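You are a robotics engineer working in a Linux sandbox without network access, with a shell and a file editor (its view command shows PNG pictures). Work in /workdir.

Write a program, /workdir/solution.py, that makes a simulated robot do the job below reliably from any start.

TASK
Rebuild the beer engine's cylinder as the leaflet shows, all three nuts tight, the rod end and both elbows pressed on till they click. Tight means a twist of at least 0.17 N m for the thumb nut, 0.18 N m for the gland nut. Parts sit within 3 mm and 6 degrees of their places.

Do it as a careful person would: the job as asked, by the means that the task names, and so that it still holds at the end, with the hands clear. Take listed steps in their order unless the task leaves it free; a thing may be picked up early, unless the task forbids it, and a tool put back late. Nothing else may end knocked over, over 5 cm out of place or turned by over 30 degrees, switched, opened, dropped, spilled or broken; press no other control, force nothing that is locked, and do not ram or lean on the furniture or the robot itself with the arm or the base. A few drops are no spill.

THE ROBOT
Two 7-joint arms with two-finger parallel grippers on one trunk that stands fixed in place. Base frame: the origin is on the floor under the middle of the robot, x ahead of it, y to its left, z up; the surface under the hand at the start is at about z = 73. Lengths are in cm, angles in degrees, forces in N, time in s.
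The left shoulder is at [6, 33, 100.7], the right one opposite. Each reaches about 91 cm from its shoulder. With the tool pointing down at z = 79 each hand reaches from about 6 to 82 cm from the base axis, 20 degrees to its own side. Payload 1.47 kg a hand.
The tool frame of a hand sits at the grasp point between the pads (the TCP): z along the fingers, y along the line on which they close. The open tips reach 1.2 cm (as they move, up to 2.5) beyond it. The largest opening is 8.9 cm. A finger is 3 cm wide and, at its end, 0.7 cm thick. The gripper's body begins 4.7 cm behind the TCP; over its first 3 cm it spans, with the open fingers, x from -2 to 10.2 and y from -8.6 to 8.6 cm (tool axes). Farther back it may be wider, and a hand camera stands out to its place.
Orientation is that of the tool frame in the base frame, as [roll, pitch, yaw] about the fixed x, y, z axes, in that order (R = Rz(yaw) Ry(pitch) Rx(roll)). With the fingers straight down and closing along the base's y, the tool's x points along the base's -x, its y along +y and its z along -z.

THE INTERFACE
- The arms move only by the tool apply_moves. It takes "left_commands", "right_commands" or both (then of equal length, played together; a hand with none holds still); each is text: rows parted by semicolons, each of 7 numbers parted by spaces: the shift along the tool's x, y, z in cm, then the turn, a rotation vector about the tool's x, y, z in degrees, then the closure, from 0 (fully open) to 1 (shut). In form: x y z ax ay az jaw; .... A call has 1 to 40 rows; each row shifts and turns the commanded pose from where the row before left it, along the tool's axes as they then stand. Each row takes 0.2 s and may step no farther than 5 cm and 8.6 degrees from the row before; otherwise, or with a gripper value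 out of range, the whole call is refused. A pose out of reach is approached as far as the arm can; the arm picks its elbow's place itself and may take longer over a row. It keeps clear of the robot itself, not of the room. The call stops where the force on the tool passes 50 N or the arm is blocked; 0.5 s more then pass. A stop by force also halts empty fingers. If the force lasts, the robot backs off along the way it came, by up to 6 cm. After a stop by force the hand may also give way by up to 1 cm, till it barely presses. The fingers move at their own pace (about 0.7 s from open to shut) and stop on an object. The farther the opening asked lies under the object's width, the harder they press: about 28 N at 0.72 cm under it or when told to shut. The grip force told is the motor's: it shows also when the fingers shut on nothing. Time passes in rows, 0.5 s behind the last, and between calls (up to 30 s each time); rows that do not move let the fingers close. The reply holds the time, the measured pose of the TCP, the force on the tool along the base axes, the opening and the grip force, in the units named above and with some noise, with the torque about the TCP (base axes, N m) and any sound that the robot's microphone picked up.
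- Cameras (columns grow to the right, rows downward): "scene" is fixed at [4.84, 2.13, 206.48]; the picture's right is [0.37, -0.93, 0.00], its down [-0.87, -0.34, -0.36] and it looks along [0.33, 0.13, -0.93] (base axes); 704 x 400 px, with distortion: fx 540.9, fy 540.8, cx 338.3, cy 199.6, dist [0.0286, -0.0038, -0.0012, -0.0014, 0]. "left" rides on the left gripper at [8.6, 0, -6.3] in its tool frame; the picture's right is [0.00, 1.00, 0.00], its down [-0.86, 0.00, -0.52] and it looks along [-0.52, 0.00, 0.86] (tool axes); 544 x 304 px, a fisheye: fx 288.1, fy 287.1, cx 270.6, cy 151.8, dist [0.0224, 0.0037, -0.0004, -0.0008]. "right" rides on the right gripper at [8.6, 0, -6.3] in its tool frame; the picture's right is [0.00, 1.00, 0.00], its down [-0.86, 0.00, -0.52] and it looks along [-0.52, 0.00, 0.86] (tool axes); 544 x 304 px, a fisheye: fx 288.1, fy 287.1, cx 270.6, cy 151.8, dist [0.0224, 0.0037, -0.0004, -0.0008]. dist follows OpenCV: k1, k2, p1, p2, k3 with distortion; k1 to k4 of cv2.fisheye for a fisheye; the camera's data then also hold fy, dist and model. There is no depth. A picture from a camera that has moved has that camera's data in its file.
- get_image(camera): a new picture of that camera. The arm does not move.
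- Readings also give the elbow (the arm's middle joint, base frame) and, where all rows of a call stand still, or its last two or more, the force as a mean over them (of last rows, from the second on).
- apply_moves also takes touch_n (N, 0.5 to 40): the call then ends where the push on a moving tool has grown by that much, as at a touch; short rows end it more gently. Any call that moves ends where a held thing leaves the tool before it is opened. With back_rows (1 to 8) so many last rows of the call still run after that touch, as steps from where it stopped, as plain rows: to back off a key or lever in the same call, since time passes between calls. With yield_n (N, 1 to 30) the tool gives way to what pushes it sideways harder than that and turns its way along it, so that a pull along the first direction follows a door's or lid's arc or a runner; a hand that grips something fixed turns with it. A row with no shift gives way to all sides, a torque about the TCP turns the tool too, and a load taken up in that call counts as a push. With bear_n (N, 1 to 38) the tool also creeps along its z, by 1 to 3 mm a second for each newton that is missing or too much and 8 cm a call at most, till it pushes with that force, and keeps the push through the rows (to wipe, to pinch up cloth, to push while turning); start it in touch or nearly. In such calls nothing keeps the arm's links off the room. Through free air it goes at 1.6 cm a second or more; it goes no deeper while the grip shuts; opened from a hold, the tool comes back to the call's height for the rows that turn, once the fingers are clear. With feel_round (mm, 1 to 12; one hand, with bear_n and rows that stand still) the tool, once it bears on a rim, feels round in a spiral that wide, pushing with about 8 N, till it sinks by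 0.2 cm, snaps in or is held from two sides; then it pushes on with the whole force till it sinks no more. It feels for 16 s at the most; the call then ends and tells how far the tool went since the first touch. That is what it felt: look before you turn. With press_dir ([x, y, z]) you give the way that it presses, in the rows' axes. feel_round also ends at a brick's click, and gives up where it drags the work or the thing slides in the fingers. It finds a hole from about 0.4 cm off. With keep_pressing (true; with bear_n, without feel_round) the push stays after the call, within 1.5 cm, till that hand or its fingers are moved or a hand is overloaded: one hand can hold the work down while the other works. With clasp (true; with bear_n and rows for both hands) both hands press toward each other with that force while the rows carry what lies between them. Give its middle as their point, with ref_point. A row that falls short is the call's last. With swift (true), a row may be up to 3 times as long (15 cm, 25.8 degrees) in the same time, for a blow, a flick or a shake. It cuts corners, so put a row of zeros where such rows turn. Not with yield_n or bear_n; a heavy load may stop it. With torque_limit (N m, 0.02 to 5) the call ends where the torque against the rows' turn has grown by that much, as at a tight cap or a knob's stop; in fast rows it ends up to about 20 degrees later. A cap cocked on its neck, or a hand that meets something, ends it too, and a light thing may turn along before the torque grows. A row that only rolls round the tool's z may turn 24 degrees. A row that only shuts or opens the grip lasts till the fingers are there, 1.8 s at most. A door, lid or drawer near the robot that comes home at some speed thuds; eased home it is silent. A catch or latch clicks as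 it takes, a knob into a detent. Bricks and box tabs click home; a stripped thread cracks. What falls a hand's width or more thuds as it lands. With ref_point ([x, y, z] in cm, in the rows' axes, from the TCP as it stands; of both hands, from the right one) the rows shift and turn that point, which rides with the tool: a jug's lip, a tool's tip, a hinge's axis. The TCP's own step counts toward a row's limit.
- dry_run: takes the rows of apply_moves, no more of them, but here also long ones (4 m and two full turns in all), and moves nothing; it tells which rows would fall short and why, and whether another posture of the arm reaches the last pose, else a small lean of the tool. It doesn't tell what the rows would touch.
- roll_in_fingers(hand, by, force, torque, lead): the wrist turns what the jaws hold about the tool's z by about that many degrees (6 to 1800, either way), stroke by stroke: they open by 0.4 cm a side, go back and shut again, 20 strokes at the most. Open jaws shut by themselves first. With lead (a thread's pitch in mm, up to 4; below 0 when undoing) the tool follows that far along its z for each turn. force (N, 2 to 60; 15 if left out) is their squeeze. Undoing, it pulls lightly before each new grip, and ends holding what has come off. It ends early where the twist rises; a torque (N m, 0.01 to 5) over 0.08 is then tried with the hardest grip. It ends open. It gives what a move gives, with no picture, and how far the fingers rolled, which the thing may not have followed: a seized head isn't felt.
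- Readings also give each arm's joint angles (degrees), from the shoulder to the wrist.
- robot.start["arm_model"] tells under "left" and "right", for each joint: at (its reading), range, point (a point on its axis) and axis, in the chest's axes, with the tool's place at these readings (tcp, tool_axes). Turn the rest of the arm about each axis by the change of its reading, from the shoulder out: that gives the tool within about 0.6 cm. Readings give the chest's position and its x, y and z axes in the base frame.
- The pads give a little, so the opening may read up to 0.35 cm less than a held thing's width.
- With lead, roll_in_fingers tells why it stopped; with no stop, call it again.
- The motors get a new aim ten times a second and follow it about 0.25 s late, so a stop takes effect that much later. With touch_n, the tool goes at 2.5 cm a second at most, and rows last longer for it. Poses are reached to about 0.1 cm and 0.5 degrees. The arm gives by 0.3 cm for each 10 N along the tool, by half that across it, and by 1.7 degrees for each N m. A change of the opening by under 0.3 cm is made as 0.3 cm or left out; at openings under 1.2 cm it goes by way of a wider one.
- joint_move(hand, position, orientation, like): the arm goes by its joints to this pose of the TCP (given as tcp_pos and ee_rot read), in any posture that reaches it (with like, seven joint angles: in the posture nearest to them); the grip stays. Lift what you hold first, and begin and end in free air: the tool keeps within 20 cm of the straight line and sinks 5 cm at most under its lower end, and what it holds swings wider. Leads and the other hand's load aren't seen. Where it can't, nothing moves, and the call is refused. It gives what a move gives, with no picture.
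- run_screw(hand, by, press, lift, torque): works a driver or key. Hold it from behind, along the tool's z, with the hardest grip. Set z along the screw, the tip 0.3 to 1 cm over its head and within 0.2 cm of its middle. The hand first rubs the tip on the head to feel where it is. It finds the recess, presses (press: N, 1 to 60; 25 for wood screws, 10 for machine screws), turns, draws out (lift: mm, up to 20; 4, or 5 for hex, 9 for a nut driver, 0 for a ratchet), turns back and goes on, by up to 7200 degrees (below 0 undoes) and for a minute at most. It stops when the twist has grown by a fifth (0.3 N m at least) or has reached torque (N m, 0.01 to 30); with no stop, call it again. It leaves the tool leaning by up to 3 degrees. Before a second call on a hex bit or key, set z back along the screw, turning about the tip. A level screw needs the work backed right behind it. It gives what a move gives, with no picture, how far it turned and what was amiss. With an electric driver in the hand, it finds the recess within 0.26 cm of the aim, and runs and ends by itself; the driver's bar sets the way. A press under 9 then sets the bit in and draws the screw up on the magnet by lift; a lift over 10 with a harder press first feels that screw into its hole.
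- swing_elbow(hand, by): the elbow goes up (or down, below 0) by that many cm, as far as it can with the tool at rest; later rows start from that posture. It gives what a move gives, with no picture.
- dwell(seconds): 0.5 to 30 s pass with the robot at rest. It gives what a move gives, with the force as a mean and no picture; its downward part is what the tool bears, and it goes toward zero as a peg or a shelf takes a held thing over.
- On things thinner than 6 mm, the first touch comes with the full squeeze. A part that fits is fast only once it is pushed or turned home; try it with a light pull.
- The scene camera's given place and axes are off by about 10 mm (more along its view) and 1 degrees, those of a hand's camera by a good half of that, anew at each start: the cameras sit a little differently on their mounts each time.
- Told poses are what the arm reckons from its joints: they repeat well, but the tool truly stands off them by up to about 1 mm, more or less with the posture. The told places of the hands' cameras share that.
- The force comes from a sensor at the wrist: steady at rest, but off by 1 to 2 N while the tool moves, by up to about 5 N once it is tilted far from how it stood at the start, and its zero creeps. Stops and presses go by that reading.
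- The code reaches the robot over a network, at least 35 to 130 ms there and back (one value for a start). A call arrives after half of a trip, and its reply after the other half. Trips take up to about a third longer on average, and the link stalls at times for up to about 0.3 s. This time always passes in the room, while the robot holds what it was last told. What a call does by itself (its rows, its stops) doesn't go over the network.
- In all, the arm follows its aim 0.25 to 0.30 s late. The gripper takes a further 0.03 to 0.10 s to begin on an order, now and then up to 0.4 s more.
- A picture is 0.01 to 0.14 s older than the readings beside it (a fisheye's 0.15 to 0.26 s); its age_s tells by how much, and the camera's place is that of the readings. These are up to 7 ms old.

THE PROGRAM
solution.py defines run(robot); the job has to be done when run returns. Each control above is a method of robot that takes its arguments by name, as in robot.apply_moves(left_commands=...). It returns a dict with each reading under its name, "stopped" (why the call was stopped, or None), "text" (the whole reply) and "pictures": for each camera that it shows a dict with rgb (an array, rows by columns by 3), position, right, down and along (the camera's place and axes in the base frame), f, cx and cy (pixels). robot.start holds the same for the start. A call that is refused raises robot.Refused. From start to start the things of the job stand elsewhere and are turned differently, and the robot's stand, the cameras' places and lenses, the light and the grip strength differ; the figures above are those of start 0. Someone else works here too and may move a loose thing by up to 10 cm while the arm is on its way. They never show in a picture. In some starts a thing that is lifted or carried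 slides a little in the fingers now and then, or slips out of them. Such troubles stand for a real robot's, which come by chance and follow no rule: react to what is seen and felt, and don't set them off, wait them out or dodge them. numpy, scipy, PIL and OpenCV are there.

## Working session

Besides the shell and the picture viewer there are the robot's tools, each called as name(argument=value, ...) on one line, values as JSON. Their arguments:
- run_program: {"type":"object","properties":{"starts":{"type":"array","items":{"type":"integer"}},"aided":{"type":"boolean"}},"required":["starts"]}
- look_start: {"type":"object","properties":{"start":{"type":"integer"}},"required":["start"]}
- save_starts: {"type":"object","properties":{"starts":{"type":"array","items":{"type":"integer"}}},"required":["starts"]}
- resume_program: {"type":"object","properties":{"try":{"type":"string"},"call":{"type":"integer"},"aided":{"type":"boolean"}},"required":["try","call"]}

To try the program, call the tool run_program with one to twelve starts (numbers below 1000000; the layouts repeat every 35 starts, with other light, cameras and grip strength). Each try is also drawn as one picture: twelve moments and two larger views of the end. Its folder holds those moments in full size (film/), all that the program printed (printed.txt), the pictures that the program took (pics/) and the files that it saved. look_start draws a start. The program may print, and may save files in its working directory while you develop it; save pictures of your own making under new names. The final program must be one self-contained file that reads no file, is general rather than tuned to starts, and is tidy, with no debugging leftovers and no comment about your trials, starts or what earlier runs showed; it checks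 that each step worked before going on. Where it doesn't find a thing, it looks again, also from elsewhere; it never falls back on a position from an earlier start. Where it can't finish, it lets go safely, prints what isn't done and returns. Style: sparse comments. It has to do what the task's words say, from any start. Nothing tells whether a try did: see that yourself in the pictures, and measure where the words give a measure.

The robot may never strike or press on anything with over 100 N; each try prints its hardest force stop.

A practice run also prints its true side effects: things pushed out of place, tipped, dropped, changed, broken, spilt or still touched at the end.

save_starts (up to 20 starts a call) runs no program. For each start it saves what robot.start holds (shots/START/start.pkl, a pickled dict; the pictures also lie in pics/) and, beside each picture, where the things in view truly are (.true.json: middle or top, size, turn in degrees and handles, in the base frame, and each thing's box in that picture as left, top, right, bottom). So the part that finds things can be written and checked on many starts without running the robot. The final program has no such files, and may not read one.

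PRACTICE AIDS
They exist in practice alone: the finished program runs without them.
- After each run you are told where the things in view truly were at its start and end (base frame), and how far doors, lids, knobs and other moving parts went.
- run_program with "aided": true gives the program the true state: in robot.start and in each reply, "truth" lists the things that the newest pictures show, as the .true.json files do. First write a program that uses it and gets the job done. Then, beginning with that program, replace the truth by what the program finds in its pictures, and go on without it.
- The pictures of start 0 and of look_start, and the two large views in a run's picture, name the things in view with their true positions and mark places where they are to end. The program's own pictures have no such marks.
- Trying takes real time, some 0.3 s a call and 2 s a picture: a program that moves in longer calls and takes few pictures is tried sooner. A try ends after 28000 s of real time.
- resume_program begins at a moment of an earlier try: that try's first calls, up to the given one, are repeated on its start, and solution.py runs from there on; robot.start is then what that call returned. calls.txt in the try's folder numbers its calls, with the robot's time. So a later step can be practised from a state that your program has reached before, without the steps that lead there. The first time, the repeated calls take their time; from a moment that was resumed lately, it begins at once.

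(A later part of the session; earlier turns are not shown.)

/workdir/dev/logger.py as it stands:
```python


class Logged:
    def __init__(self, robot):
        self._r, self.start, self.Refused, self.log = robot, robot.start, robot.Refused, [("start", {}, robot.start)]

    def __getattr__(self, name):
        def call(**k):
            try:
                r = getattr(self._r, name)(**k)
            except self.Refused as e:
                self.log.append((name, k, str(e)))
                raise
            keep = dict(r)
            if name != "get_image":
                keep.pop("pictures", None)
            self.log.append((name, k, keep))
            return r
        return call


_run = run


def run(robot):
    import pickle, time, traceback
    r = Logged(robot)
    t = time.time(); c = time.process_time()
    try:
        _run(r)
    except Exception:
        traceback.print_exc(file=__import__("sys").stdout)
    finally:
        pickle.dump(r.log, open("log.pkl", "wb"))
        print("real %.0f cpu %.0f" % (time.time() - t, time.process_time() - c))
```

View /tmp/m.png

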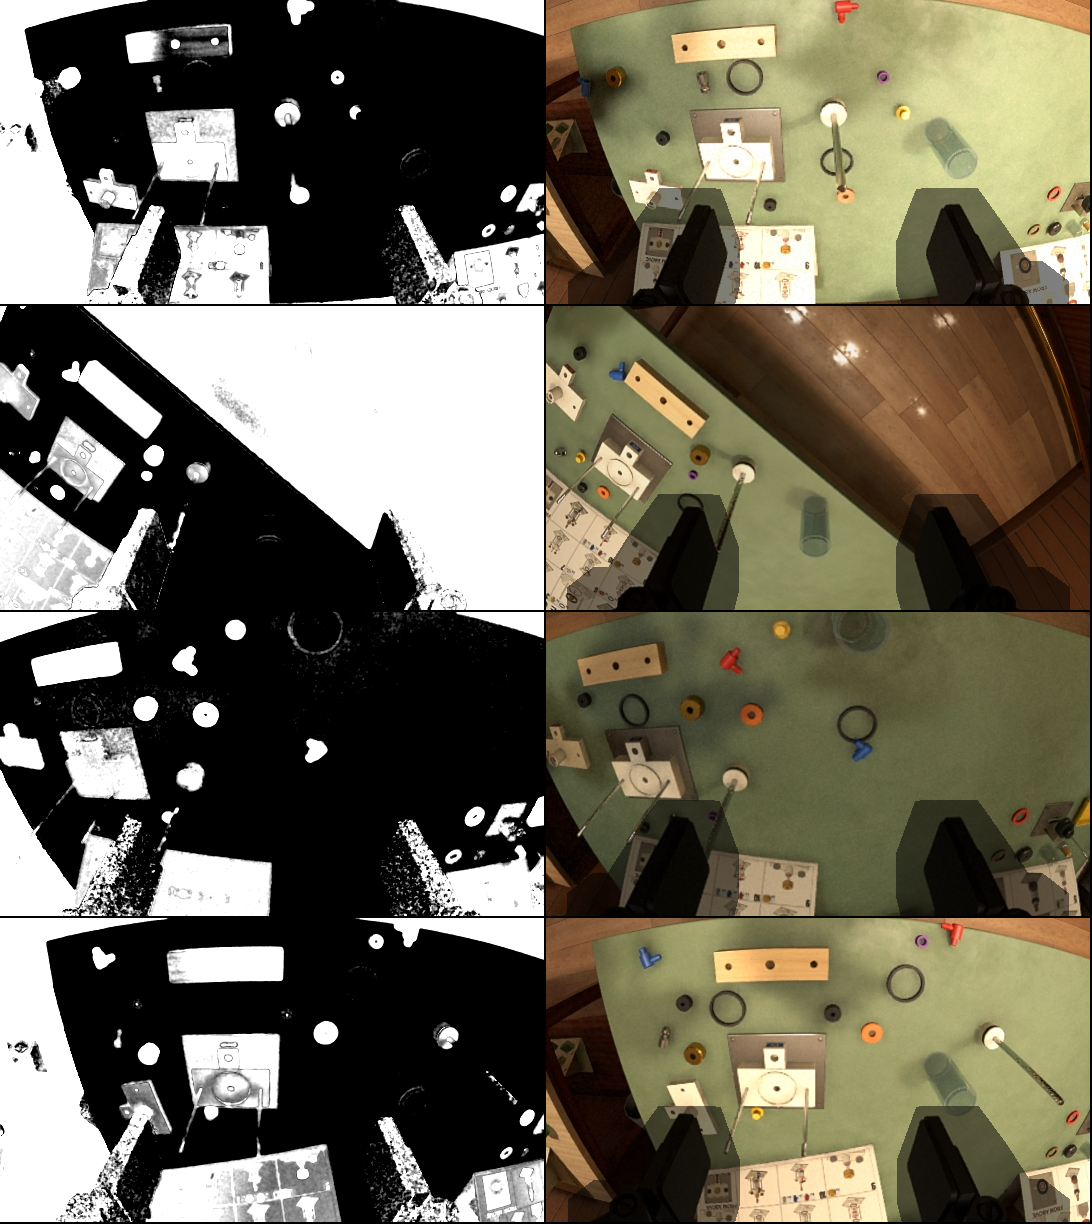

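```bash
cd /workdir; ls; ls src dev runs; cat dev/build.sh; cat src/a_geom.py src/b_shot.py
```

```text
__pycache__
dev
pics
runs
shots
solution.py
src
start0
dev:
build.sh
col1.py
crop.py
dv.py
lib0.py
logger.py
meas1.py
meas2.py
meas3.py
meas4.py
meas5.py
mont.py
t1.py
t2.py
x2.py
xbot.py

runs:
003_start6
004_start0
005_start0
006_start0

src:
a_geom.py
b_shot.py
c_models.py
d_arm.py
e_hand.py
f_find.py
#!/bin/bash
# build.sh main.py [final]
cd /workdir
cat src/[a-y]_*.py $1 > solution.py
[ "$2" = final ] || cat dev/logger.py >> solution.py
python3 -m py_compile solution.py && wc -l solution.py
"""Rebuilds the beer engine's cylinder. Lengths in cm, angles in degrees, base frame."""
import math

import cv2
import numpy as np
from scipy.spatial.distance import cdist
from scipy.spatial.transform import Rotation

HANDS = ("left", "right")
UP = np.array([0.0, 0.0, 1.0])
DOWN = np.diag([-1.0, 1.0, -1.0])
WIDEST = 8.88
CAMERA = np.array([8.6, 0.0, -6.3])


class Trouble(Exception):
    """A step did not work."""


# ---------------------------------------------------------------- frames

def turn(v):
    return cv2.Rodrigues(np.radians(np.asarray(v, float)))[0]


def turn_of(R):
    return Rotation.from_matrix(R).as_rotvec(degrees=True)


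def frame(p=(0, 0, 0), R=None):
    T = np.eye(4)
    T[:3, 3] = p
    if R is not None:
        T[:3, :3] = R
    return T


def shift(x=0.0, y=0.0, z=0.0):
    return frame((x, y, z))


def spin(x=0.0, y=0.0, z=0.0):
    return frame(R=turn((x, y, z)))


def inv(T):
    return frame(-T[:3, :3].T @ T[:3, 3], T[:3, :3].T)


def carry(T, P):
    return np.asarray(P, float) @ T[:3, :3].T + T[:3, 3]


def carry_all(poses, p):
    return poses[:, :3, :3] @ np.asarray(p, float) + poses[:, :3, 3]


def nudged(T, d):
    """T shifted by d[:3] and turned about its own origin by d[3:6], both in the outer axes."""
    return frame(T[:3, 3] + d[:3], turn(d[3:6]) @ T[:3, :3])


def unit(v):
    v = np.asarray(v, float)
    return v / (np.linalg.norm(v, axis=-1, keepdims=True) + 1e-12)


def norm(v):
    return float(np.linalg.norm(v))


def wrap(a):
    return (a + 180.0) % 360.0 - 180.0


def heading(v):
    return math.degrees(math.atan2(v[1], v[0]))


def between(a, b):
    return math.degrees(math.acos(np.clip(unit(a) @ unit(b), -1, 1)))


def swing(a, b):
    """The shortest turn that takes direction a to direction b."""
    axis = np.cross(a, b)
    if norm(axis) < 1e-9:
        axis = np.cross(a, (0.3, 0.5, 0.8))
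    return turn(unit(axis) * between(a, b))


def apart(A, B):
    return norm(A[:2, 3] - B[:2, 3])


# ---------------------------------------------------------------- solids

class Lathe:
    """A solid of revolution about its z; outline and bore are lists of (z, radius)."""

    def __init__(self, outline, bore=None, at=None, rims=None):
        self.outline = np.array(outline, float)
        self.bore = None if bore is None else np.array(bore, float)
        self.at = np.eye(4) if at is None else at
        self.back = inv(self.at)
        mouths = [] if bore is None else [bore[0], bore[-1]]
        self.rims = list(outline) + mouths if rims is None else rims

    def depth(self, P):
        """Roughly the distance of the points from the solid; below zero inside it."""
        x, y, z = np.moveaxis(carry(self.back, P), -1, 0)
        r = np.hypot(x, y)
        side = r - np.interp(z, *self.outline.T)
        if self.bore is not None:
            side = np.maximum(side, np.interp(z, *self.bore.T) - r)
        ends = np.maximum(self.outline[0, 0] - z, z - self.outline[-1, 0])
        return np.where((side > 0) & (ends > 0), np.hypot(side, ends), np.maximum(side, ends))

    def edges(self, eye, step):
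        ex, ey, ez = carry(self.back, eye)
        P, T = [], []
        for z, r in self.rims:
            a = np.linspace(0, 2 * np.pi, max(16, int(6.3 * r / step)), endpoint=False)
            c, s = np.cos(a), np.sin(a)
            P.append(np.stack([r * c, r * s, z + 0 * a], 1))
            T.append(np.stack([-s, c, 0 * a], 1))
        for (z0, r0), (z1, r1) in zip(self.outline, self.outline[1:]):
            if z1 - z0 < 0.05:
                continue
            k = (r0 + (r1 - r0) / (z1 - z0) * (ez - z0)) / (math.hypot(ex, ey) + 1e-9)
            if abs(k) >= 1:
                continue
            n = max(1, int((z1 - z0) / step))
            t = (np.arange(n)[:, None] + 0.5) / n
            for a in math.atan2(ey, ex) + math.acos(k) * np.array([1, -1]):
                p0 = np.array([r0 * math.cos(a), r0 * math.sin(a), z0])
                p1 = np.array([r1 * math.cos(a), r1 * math.sin(a), z1])
                P.append(p0 + t * (p1 - p0))
                T.append(np.tile(unit(p1 - p0), (n, 1)))
        if not P:
            return np.zeros((0, 3)), np.zeros((0, 3))
        return carry(self.at, np.vstack(P)), np.vstack(T) @ self.at[:3, :3].T


class Box:
    def __init__(self, low, high):
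        self.low, self.high = np.array(low, float), np.array(high, float)

    def depth(self, P):
        d = np.maximum(self.low - P, P - self.high)
        return np.linalg.norm(np.maximum(d, 0), axis=-1) + np.minimum(d.max(-1), 0)

    def edges(self, eye, step):
        P, T = [], []
        for i in range(3):
            j, k = (i + 1) % 3, (i + 2) % 3
            n = max(1, int((self.high[i] - self.low[i]) / step))
            for a in (self.low[j], self.high[j]):
                for b in (self.low[k], self.high[k]):
                    p = np.empty((n, 3))
                    p[:, i] = self.low[i] + (np.arange(n) + 0.5) / n * (self.high[i] - self.low[i])
                    p[:, j], p[:, k] = a, b
                    P.append(p)
                    T.append(np.tile(np.eye(3)[i], (n, 1)))
        return np.vstack(P), np.vstack(T)


class Mouth:
    """The round edge of a hole in a face whose normal is z."""

    def __init__(self, x, y, z, r):
        self.ring = Lathe([(z, r), (z, r)], at=shift(x, y), rims=[(z, r)])

    def depth(self, P):
        return np.full(P.shape[:-1], 1e3)

    def edges(self, eye, step):
        return self.ring.edges(eye, step / 2)


def depth_in(solids, P):
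    return np.min([s.depth(P) for s in solids], axis=0)


RAY_STEPS = np.cumsum(np.linspace(0.06, 0.6, 26))


def hidden(solids, P, eye):
    along = unit(eye - P)[:, None] * RAY_STEPS[:, None]
    return depth_in(solids, P[:, None] + along).min(1) < -0.015


# ---------------------------------------------------------------- pictures

class Shot:
    """A picture, with the told place of its camera and of the tool that carries it."""

    def __init__(self, picture, mount, tool=None, opening=WIDEST):
        self.rgb = np.ascontiguousarray(picture["rgb"])
        self.smooth = cv2.GaussianBlur(self.rgb.astype(np.float32), (0, 0), 0.6)
        axes = np.stack([picture[k] for k in ("right", "down", "along")], 1)
        u, _, v = np.linalg.svd(axes)
        self.told = frame(picture["position"], u @ v)
        self.mount, self.tool, self.opening = mount, tool, opening
        self.focal = np.array([picture["f"], picture.get("fy", picture["f"])])
        self.centre = np.array([picture["cx"], picture["cy"]])
        self.dist = np.array(picture.get("dist", [0] * 5), float)
        self.fisheye = picture.get("model") == "fisheye"
        self.size = np.array(self.rgb.shape[1::-1])
        self.blind = np.zeros(self.rgb.shape[:2], np.uint8)
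        if tool is not None:
            self.mask_fingers()

    def place(self, mount=None):
        m = self.mount if mount is None else mount
        return self.told @ frame(m[:3], turn(m[3:]))

    def lens(self, Q):
        x, y, z = np.moveaxis(Q, -1, 0)
        k = self.dist
        if self.fisheye:
            r = np.hypot(x, y) + 1e-12
            t = np.arctan2(r, z)
            s = t * (1 + t * t * (k[0] + t * t * (k[1] + t * t * (k[2] + t * t * k[3])))) / r
            s = np.where(t < 1.45, s, 9 / r)
            return self.centre + self.focal * np.stack([x * s, y * s], -1)
        z = np.maximum(z, 0.8 * np.hypot(x, y) + 1e-9)
        x, y = x / z, y / z
        q = x * x + y * y
        s = 1 + q * (k[0] + q * (k[1] + q * k[4]))
        return self.centre + self.focal * np.stack([x * s + 2 * k[2] * x * y + k[3] * (q + 2 * x * x),
                                                    y * s + k[2] * (q + 2 * y * y) + 2 * k[3] * x * y], -1)

    def pixel(self, P):
        return self.lens(carry(inv(self.place()), P))

    def ray(self, uv):
        uv = np.asarray(uv, float)
        K = np.array([[self.focal[0], 0, self.centre[0]], [0, self.focal[1], self.centre[1]], [0, 0, 1]])
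        undo = cv2.fisheye.undistortPoints if self.fisheye else cv2.undistortPoints
        n = undo(uv.reshape(-1, 1, 2), K, self.dist).reshape(-1, 2)
        return unit(np.c_[n, np.ones(len(n))] @ self.place()[:3, :3].T).reshape(uv.shape[:-1] + (3,))

    def at_height(self, uv, z):
        eye, d = self.place()[:3, 3], self.ray(uv)
        return eye + d * (z - eye[2]) / np.minimum(d[..., 2:], -1e-3)

    def mask_fingers(self):
        self.blind[:] = 0
        for corners in finger_hulls(self.opening):
            t = np.linspace(0, 1, 5)[:, None, None, None]
            dense = (corners[:, None] * t + corners[None] * (1 - t)).reshape(-1, 3)
            uv = self.pixel(carry(self.tool, dense))
            cv2.fillConvexPoly(self.blind, cv2.convexHull(np.round(uv).astype(np.int32)), 1)
        grow = 5 if self.mount.any() else 45
        self.blind = cv2.dilate(self.blind, np.ones((grow, grow), np.uint8))

    def sees(self, uv, border=2):
        inside = ((uv >= border) & (uv <= self.size - 1 - border)).all(-1)
        u, v = np.moveaxis(np.clip(np.round(uv), 0, self.size - 1).astype(int), -1, 0)
        return inside & (self.blind[v, u] == 0)


def sample(image, uv):
    flat = uv.reshape(len(uv), -1, 2).astype(np.float32)
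    out = cv2.remap(image, flat[..., 0], flat[..., 1], cv2.INTER_LINEAR, borderMode=cv2.BORDER_REPLICATE)
    return out.reshape(uv.shape[:-1] + image.shape[2:])


def tip_reach(opening):
    """How far the finger tips stand beyond the TCP."""
    return math.sqrt(5.5 ** 2 - (opening / 2 - 0.9) ** 2) - 2.99


def finger_hulls(opening):
    tip, half = tip_reach(opening), opening / 2
    pad = [(x, half + y, tip - z) for x in (-1.6, 1.6) for y, z in ((0, 0), (0.75, 0), (0, 4.0), (1.35, 4.0))]
    link = [(x, half + y, tip - z) for x in (-1.6, 1.6) for y, z in ((0.2, 3.6), (1.8, 3.6), (-1, 7), (3.6, 6.5))]
    return [np.array(h) * (1, side, 1) for h in (pad, link) for side in (-1, 1)]


# ---------------------------------------------------------------- fitting models to edges

class Sight:
    """A body in a shot. relative(x) gives the body's pose in the camera's axes for parameters x."""

    def __init__(self, shot, solids, relative, screens=(), clear=False, masked=True):
        self.shot, self.solids, self.relative = shot, solids, relative
        self.screens, self.clear, self.masked = screens, clear, masked

    def outline(self, x):
        shot, T = self.shot, self.relative(x)
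        eye = inv(T)[:3, 3]
        step = max(0.08, 3.0 * norm(eye) / shot.focal[0])
        parts = [s.edges(eye, step) for s in self.solids]
        P, tangent = np.vstack([p for p, _ in parts]), np.vstack([t for _, t in parts])
        uv = shot.lens(carry(T, P))
        keep = shot.sees(uv, 3) if self.masked else ((uv > 3) & (uv < shot.size - 4)).all(1)
        P, tangent, uv = P[keep], tangent[keep], uv[keep]
        keep = np.ones(len(P), bool)
        if len(P) and not self.clear:
            keep &= ~hidden(self.solids, P, eye)
        for solids, pose in self.screens if len(P) else ():
            to_screen = inv(pose) @ shot.place()
            keep &= ~hidden(solids, carry(to_screen @ T, P), to_screen[:3, 3])
        self.P, tangent, self.uv = P[keep], tangent[keep], uv[keep]
        self.along = unit(shot.lens(carry(T, self.P + 0.01 * tangent)) - self.uv)
        self.normal = self.along[:, ::-1] * (1, -1)

    def profiles(self, reach):
        """The strength of the colour step at half-pixel offsets across each outline point."""
        offsets = np.arange(-reach - 1, reach + 1.01, 0.5)
        line = self.uv[:, None] + offsets[:, None] * self.normal[:, None]
        colour = sum(sample(self.shot.smooth, line + k * self.along[:, None]) for k in (-1, 0, 1)) / 3
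        step = np.linalg.norm(colour[:, 2:] - colour[:, :-2], axis=2)
        return offsets[1:-1], step, step / (colour[:, 1:-1].mean(2) + 40)

    def match(self, x, reach):
        self.outline(x)
        if not len(self.P):
            self.target, self.weight = self.uv, np.zeros(0)
            return
        offsets, step, contrast = self.profiles(reach)
        a, b, c = step[:, :-2], step[:, 1:-1], step[:, 2:]
        offsets, contrast = offsets[1:-1], contrast[:, 1:-1]
        merit = ((b >= a) & (b > c)) * np.sqrt(contrast) * np.exp(-0.6 * (offsets / reach) ** 2)
        i, j = np.arange(len(b)), merit.argmax(1)
        a, b, c = a[i, j], b[i, j], c[i, j]
        offset = offsets[j] + 0.25 * np.clip((c - a) / (2 * b - a - c + 1e-6), -1, 1)
        self.target = self.uv + offset[:, None] * self.normal
        self.weight = (merit[i, j] > 0) * np.clip((contrast[i, j] - 0.025) / 0.08, 0, 1)

    def misses(self, x):
        return ((self.shot.lens(carry(self.relative(x), self.P)) - self.target) * self.normal).sum(1)


class Fit:
    """Gauss-Newton on the edges of several sights, with a Gaussian prior of the given spread."""

    def __init__(self, sights, start, spread, reaches=(5, 4, 3, 2, 2, 1.5), centre=None):
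        x, spread = np.array(start, float), np.array(spread, float)
        centre = x.copy() if centre is None else np.array(centre, float)
        free = np.flatnonzero(spread > 0)
        stiff = 1 / spread[free] ** 2
        for reach in reaches:
            for s in sights:
                s.match(x, reach)
            weight = np.concatenate([s.weight for s in sights])
            miss = np.concatenate([s.misses(x) for s in sights])
            J = np.stack([np.concatenate([s.misses(x + 1e-3 * np.eye(len(x))[k]) for s in sights]) - miss
                          for k in free], 1) * 1e3
            d = np.zeros(len(free))
            for scale in (0.6, 0.4, 0.3, 0.3):
                w = 0.5 * weight / (1 + ((miss + J @ d) / (scale * reach)) ** 2) ** 2
                H = (J.T * w) @ J + np.diag(stiff)
                d = -np.linalg.solve(H, (J.T * w) @ miss + stiff * (x - centre)[free])
            x[free] += d
        self.x, self.count = x, len(miss)
        self.error = np.zeros(len(x))
        self.error[free] = np.sqrt(np.diag(np.linalg.inv(H)))
        self.shares = [float(np.mean(s.weight * (abs(s.misses(x)) < 0.9))) if len(s.weight) else 0.0 for s in sights]
        self.share = float(np.mean(weight * (abs(miss + J @ d) < 0.9))) if len(miss) else 0.0
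```

```bash
cd /workdir; cat src/c_models.py src/d_arm.py
```

```text
# ---------------------------------------------------------------- the things of the job
# The bottom end's frame lies on the bench under the cylinder's axis, with the IN tab toward -x.

BENCH = 73.0
PLATE_TOP, SEAT, TIE_TOP, TIE_APART = 0.6, 3.05, 17.65, 5.0
INLET_X, OUTLET_X = -5.82, -4.6
BARREL_TALL, TOP_THICK, BOSS_TOP, PISTON_TALL = 11.75, 1.3, 4.3, 21.0
STEM, BLOCK_TOP = 1.07, 2.2


def tube(tall, outer, inner):
    return [Lathe([(0, outer), (tall, outer)], [(0, inner), (tall, inner)])]


def elbow(stem):
    return [Lathe([(0, stem - 0.1), (0.15, stem), (STEM, stem), (STEM + 0.01, 0.89), (3.12, 0.89), (3.29, 0.72)],
                  rims=[(0, stem - 0.1), (STEM + 0.01, 0.89), (3.29, 0.72)]),
            Lathe([(0.8, 0.47), (1.95, 0.47), (2.38, 0.36)], at=shift(z=2.5) @ spin(y=-90), rims=[(2.38, 0.36)])]


BALL = [(2.9 + 0.73 * math.sin(t), 0.73 * math.cos(t)) for t in (-0.9, -0.45, 0, 0.45, 0.9, 1.35)]
BOTTOM_END = [Box((-8.65, -7.9, 0), (6.3, 7.9, 0.55)), Box((-3.75, -6.27, 0.55), (3.75, 6.27, SEAT)),
              Box((-7.4, -1.6, 0.55), (-3.75, 1.6, SEAT)), Mouth(INLET_X, 0, SEAT, 0.66), Mouth(0, 0, SEAT, 0.52),
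              *[Lathe([(SEAT, 0.28), (TIE_TOP, 0.28)], at=shift(y=y)) for y in (-TIE_APART, TIE_APART)]]
BLOCK = [Box((-2.25, -8, 0), (2.25, 8, BLOCK_TOP)), Mouth(0, 0, BLOCK_TOP, 0.65),
         Mouth(0, 6, BLOCK_TOP, 0.5), Mouth(0, -6, BLOCK_TOP, 0.5)]
LEAFLET = [Box((-0.1, -21.3, 0), (0.1, 21.3, 31))]
LEAFLET_LEAN = 32.0
SHAPES = {
    "barrel seal": tube(0.7, 2.94, 2.45),
    "inlet valve": [Lathe([(0, 0.42), (1.35, 0.42), (1.36, 0.95), (1.55, 1.15), (1.65, 1.12), (1.66, 0.71),
                           (2.75, 0.71), (2.86, 0.6)], rims=[(0, 0.42), (1.55, 1.15), (2.8, 0.68)])],
    "barrel": [Lathe([(0, 2.42), (0.6, 2.42), (0.61, 2.69), (11.08, 2.69), (11.09, 2.42), (BARREL_TALL, 2.42)],
                     [(0, 2.17), (BARREL_TALL, 2.17)])],
    "piston": [Lathe([(0, 2.02), (2.65, 2.02), (2.66, 0.5), (20.82, 0.5), (PISTON_TALL, 0.33)])],
    "piston flap": tube(0.8, 1.69, 0.57),
    "top end": [Box((-3.1, -6.3, 0), (3.1, 6.3, TOP_THICK)), Box((-6, -1.5, 0), (-3.1, 1.5, TOP_THICK)),
                Mouth(OUTLET_X, 0, TOP_THICK, 0.5), Mouth(0, TIE_APART, TOP_THICK, 0.35),
                Mouth(0, -TIE_APART, TOP_THICK, 0.35), Mouth(0, 0, BOSS_TOP, 0.97),
                Lathe([(TOP_THICK, 1.28), (BOSS_TOP, 1.28)])],
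    "thumb nut": [Lathe([(0, 0.87), (0.4, 0.87), (0.41, 1.23), (1.63, 1.23), (1.78, 1.12)], [(0, 0.32), (1.78, 0.32)],
                        rims=[(0, 0.87), (0.41, 1.23), (1.72, 1.17), (1.78, 0.32)])],
    "rod seal": tube(1.0, 0.88, 0.58),
    "gland nut": [Lathe([(0, 1.68), (1.85, 1.68), (1.98, 1.6)], [(0, 1.3), (1.5, 1.3), (1.51, 0.57), (1.98, 0.57)],
                        rims=[(0, 1.68), (1.92, 1.64), (1.98, 0.57)])],
    "rod end": [Lathe([(0, 0.94), (1.55, 0.94), (1.9, 0.44)] + BALL, [(0, 0.58), (1.2, 0.55), (1.21, -1)],
                      rims=[(0, 0.94), (1.55, 0.94), (0, 0.6)])],
    "inlet elbow": elbow(0.6),
    "outlet elbow": elbow(0.44),
}


def skin(solids, gap=0.6):
    """Balls (x, y, z, radius) that stand for the solids in checks of clearance."""
    balls = []
    for s in solids:
        if isinstance(s, Box):
            ticks = [np.linspace(a, b, max(2, round((b - a) / gap / 1.3) + 1)) for a, b in zip(s.low, s.high)]
            P = np.stack(np.meshgrid(*ticks), -1).reshape(-1, 3)
            P = P[((P == s.low) | (P == s.high)).any(1)]
            balls.append(np.c_[P, np.zeros(len(P))])
        elif isinstance(s, Lathe):
            z0, z1 = s.outline[[0, -1], 0]
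            heights = np.r_[np.linspace(z0, z1, int((z1 - z0) / gap) + 2), s.outline[1:-1, 0]]
            for z in np.unique(heights.round(2)):
                r = np.interp(z, *s.outline.T)
                if r < 0.52 and z0 + r < z < z1 - r:
                    P = np.array([[0, 0, z, r]])
                else:
                    a = np.linspace(0, 2 * np.pi, max(6, int(6.3 * r / gap)), endpoint=False)
                    P = np.stack([r * np.cos(a), r * np.sin(a), z + 0 * a, 0 * a], 1)
                balls.append(np.c_[carry(s.at, P[:, :3]), P[:, 3]])
    return np.vstack(balls)


class Thing:
    def __init__(self, name, solids=None, pose=None, gap=0.6):
        self.name, self.pose = name, pose
        self.solids = SHAPES[name] if solids is None else solids
        self.skin = skin(self.solids, gap)
        self.middle = (self.skin[:, :3].min(0) + self.skin[:, :3].max(0)) / 2
        self.fitted = False

    def balls(self, pose=None):
        return np.c_[carry(self.pose if pose is None else pose, self.skin[:, :3]), self.skin[:, 3]]

    @property
    def centre(self):
        return carry(self.pose, self.middle)


# ---------------------------------------------------------------- the hand's own shape

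def slab(P, low, high):
    d = np.maximum(np.array(low) - P, P - np.array(high))
    return np.linalg.norm(np.maximum(d, 0), axis=-1) + np.minimum(d.max(-1), 0)


def rod_depth(P, a, b, radius):
    ab = b - a
    t = np.clip(((P - a) * ab).sum(-1, keepdims=True) / (ab * ab).sum(-1, keepdims=True), 0, 1)
    return np.linalg.norm(P - a - t * ab, axis=-1) - radius


def finger_depth(P, opening):
    P = np.stack([P[..., 0], abs(P[..., 1]), P[..., 2]], -1)
    tip, half = tip_reach(opening), opening / 2
    return np.minimum(slab(P, (-1.6, half, tip - 1.4), (1.6, half + 0.7, tip)),
                      slab(P, (-1.6, half, tip - 4), (1.6, half + 1.3, tip - 1.2)))


def body_depth(P, opening):
    """Distance of points in the tool's axes from all of the hand behind the finger pads."""
    x, y, z = P[..., 0], abs(P[..., 1]), P[..., 2]
    P = np.stack([x, y, z], -1)
    tip, half = tip_reach(opening), opening / 2
    knuckle = 5.2 + 0.385 * opening
    links = np.maximum(slab(P, (-1.5, min(half + 0.2, 1.4), -8.5), (1.5, knuckle, tip - 3.8)),
                       0.62 * (y - half - 1.8) + 0.78 * (z - tip + 3.8))
    thick = np.interp(z, (-15, -4.7), (3.75, 2.3))
    body = slab(np.stack([abs(x) - thick, y, z], -1), (-9, -9, -15.5), (0, 5.1, -4.6))
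    wrist = np.maximum(np.hypot(x, y) - np.interp(z, (-19, -15), (4.6, 4.0)), np.maximum(z + 15, -29 - z))
    camera = rod_depth(P, np.array([8.7, 0, -7.3]), np.array([9.3, 0, -8.2]), 1.9)
    bracket = rod_depth(P, np.array([3.0, 0, -12.2]), np.array([9, 0, -8.5]), 0.8)
    return np.min([links, body, wrist, camera, bracket, slab(P, (-5.7, -1, -11.7), (0, 1.7, -8))], axis=0)


def hand_corners(opening):
    """Balls at the hand's outermost places, behind the finger pads."""
    balls = [(8.7, 0, -7.3, 1.9), (9.3, 0, -8.2, 1.9), (0, 0, -19, 4.6), (0, 0, -24.7, 4.8)]
    for y in (-1, 1):
        balls += [(-2.3, 5.1 * y, -4.6, 0), (2.3, 5.1 * y, -4.6, 0), (-5.7, 1.7 * y, -8, 0),
                  (0, (4.4 + 0.385 * opening) * y, -5, 0.9)]
    return np.array(balls)


# ---------------------------------------------------------------- arms

def lean_and_yaw(T):
    """A tool's orientation as a lean away from straight down (rotation vector) after a yaw."""
    lean = swing(-UP, T[:3, 2])
    return turn_of(lean), heading(lean.T @ T[:3, 1]) - 90


def tool_pose(p, yaw, lean=(0, 0, 0)):
    return frame(p, turn(lean) @ turn((0, 0, yaw)) @ DOWN)


def glide(A, B, laps=0, step=4.0, degrees=8.0):
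    """Poses from A (left out) to B; laps adds whole turns of yaw to the short way round."""
    (lean_a, yaw_a), (lean_b, yaw_b) = lean_and_yaw(A), lean_and_yaw(B)
    sweep = wrap(yaw_b - yaw_a) + 360 * laps
    arc = math.hypot(sweep, norm(lean_b - lean_a)) + 0.3 * min(abs(sweep), norm(lean_b - lean_a))
    n = max(1, math.ceil(norm(B[:3, 3] - A[:3, 3]) / step), math.ceil(arc / degrees))
    return [tool_pose(A[:3, 3] + t * (B[:3, 3] - A[:3, 3]), yaw_a + t * sweep, lean_a + t * (lean_b - lean_a))
            for t in np.arange(1, n + 1) / n]


class Chain:
    """Kinematics of one arm, for many postures at once."""

    def __init__(self, model, chest):
        self.zero = np.array(model["at"], float)
        self.range = np.array(model["range"], float)
        self.points = carry(chest, model["point"])
        self.axes = unit(np.array(model["axis"], float) @ chest[:3, :3].T)
        u, _, v = np.linalg.svd(np.array(model["tool_axes"], float).T)
        self.tool = chest @ frame(model["tcp"], u @ v)
        self.cross = np.array([np.cross(np.eye(3), a) for a in self.axes])
        self.shoulder = self.points[0]

    def forward(self, q):
        a = np.radians(q - self.zero)[..., None, None]
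        turns = np.eye(3) + np.sin(a) * self.cross + (1 - np.cos(a)) * (self.cross @ self.cross)
        R, t = np.tile(np.eye(3), (len(q), 1, 1)), np.zeros((len(q), 3))
        points, axes = [], []
        for i in range(7):
            points.append(R @ self.points[i] + t)
            axes.append(R @ self.axes[i])
            R = R @ turns[:, i]
            t = points[-1] - R @ self.points[i]
        T = np.tile(np.eye(4), (len(q), 1, 1))
        T[:, :3, :3], T[:, :3, 3] = R @ self.tool[:3, :3], R @ self.tool[:3, 3] + t
        return T, np.stack(points, 1), np.stack(axes, 1)

    def solve(self, goals, rounds=30):
        """Elbow-up postures for the goals, and how far they fall short. The last joint is not limited."""
        goals = np.array(goals).reshape(-1, 4, 4)
        wrist = goals[:, :3, 3] - 24.7 * goals[:, :3, 2] - self.shoulder
        q = np.tile([0.0, 10.0, 0.0, 100.0, 0.0, 70.0, 0.0], (len(goals), 1))
        sense = self.axes[0][2]
        straight = self.forward(q[:1])[0][0, :3, 3] - self.shoulder
        q[:, 0] = sense * wrap(np.degrees(np.arctan2(wrist[:, 1], wrist[:, 0])) - heading(straight))
        moving = [0, 1, 3, 4, 5]
        for _ in range(rounds):
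            T, points, axes = self.forward(q)
            z = T[:, :3, 2]
            miss = np.c_[(goals[:, :3, 3] - T[:, :3, 3]) / 25, goals[:, :3, 2] - z]
            J = np.concatenate([np.cross(axes, T[:, None, :3, 3] - points) / 25, np.cross(axes, z[:, None])], 2)
            J = J[:, moving]
            d = np.degrees(np.linalg.solve(J @ J.transpose(0, 2, 1) + 2e-3 * np.eye(5), J @ miss[..., None]))[..., 0]
            q[:, moving] += d / np.maximum(1, abs(d).max(1, keepdims=True) / 20)
            q = np.clip(q, np.maximum(self.range[:, 0], [-170, -110, 0, 22, -120, -80, 0]), self.range[:, 1])
            if abs(d).max() < 0.05:
                break
        T, _, axes = self.forward(q)
        x, want = T[:, :3, 0], goals[:, :3, 0]
        q[:, 6] = np.degrees(np.arctan2((np.cross(x, want) * axes[:, 6]).sum(1), (x * want).sum(1)))
        short = np.linalg.norm(goals[:, :3, 3] - T[:, :3, 3], axis=1)
        return q, short + 25 * np.linalg.norm(goals[:, :3, 2] - T[:, :3, 2], axis=1)

    def ease(self, q, short):
        """At least 1 where postures are well inside what the arm can do, below 0 where they are not."""
        room = np.minimum(q - self.range[:, 0], self.range[:, 1] - q)
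        return np.min([1 - short / 0.15 + 9 * (short < 0.05), (q[:, 3] - 30) / 14, (q[:, 5] - 6) / 14,
                       (room[:, 6] - 8) / 20, (room[:, [0, 1, 3, 5]].min(1) - 10) / 15,
                       (115 - abs(q[:, 4])) / 20], axis=0)
```

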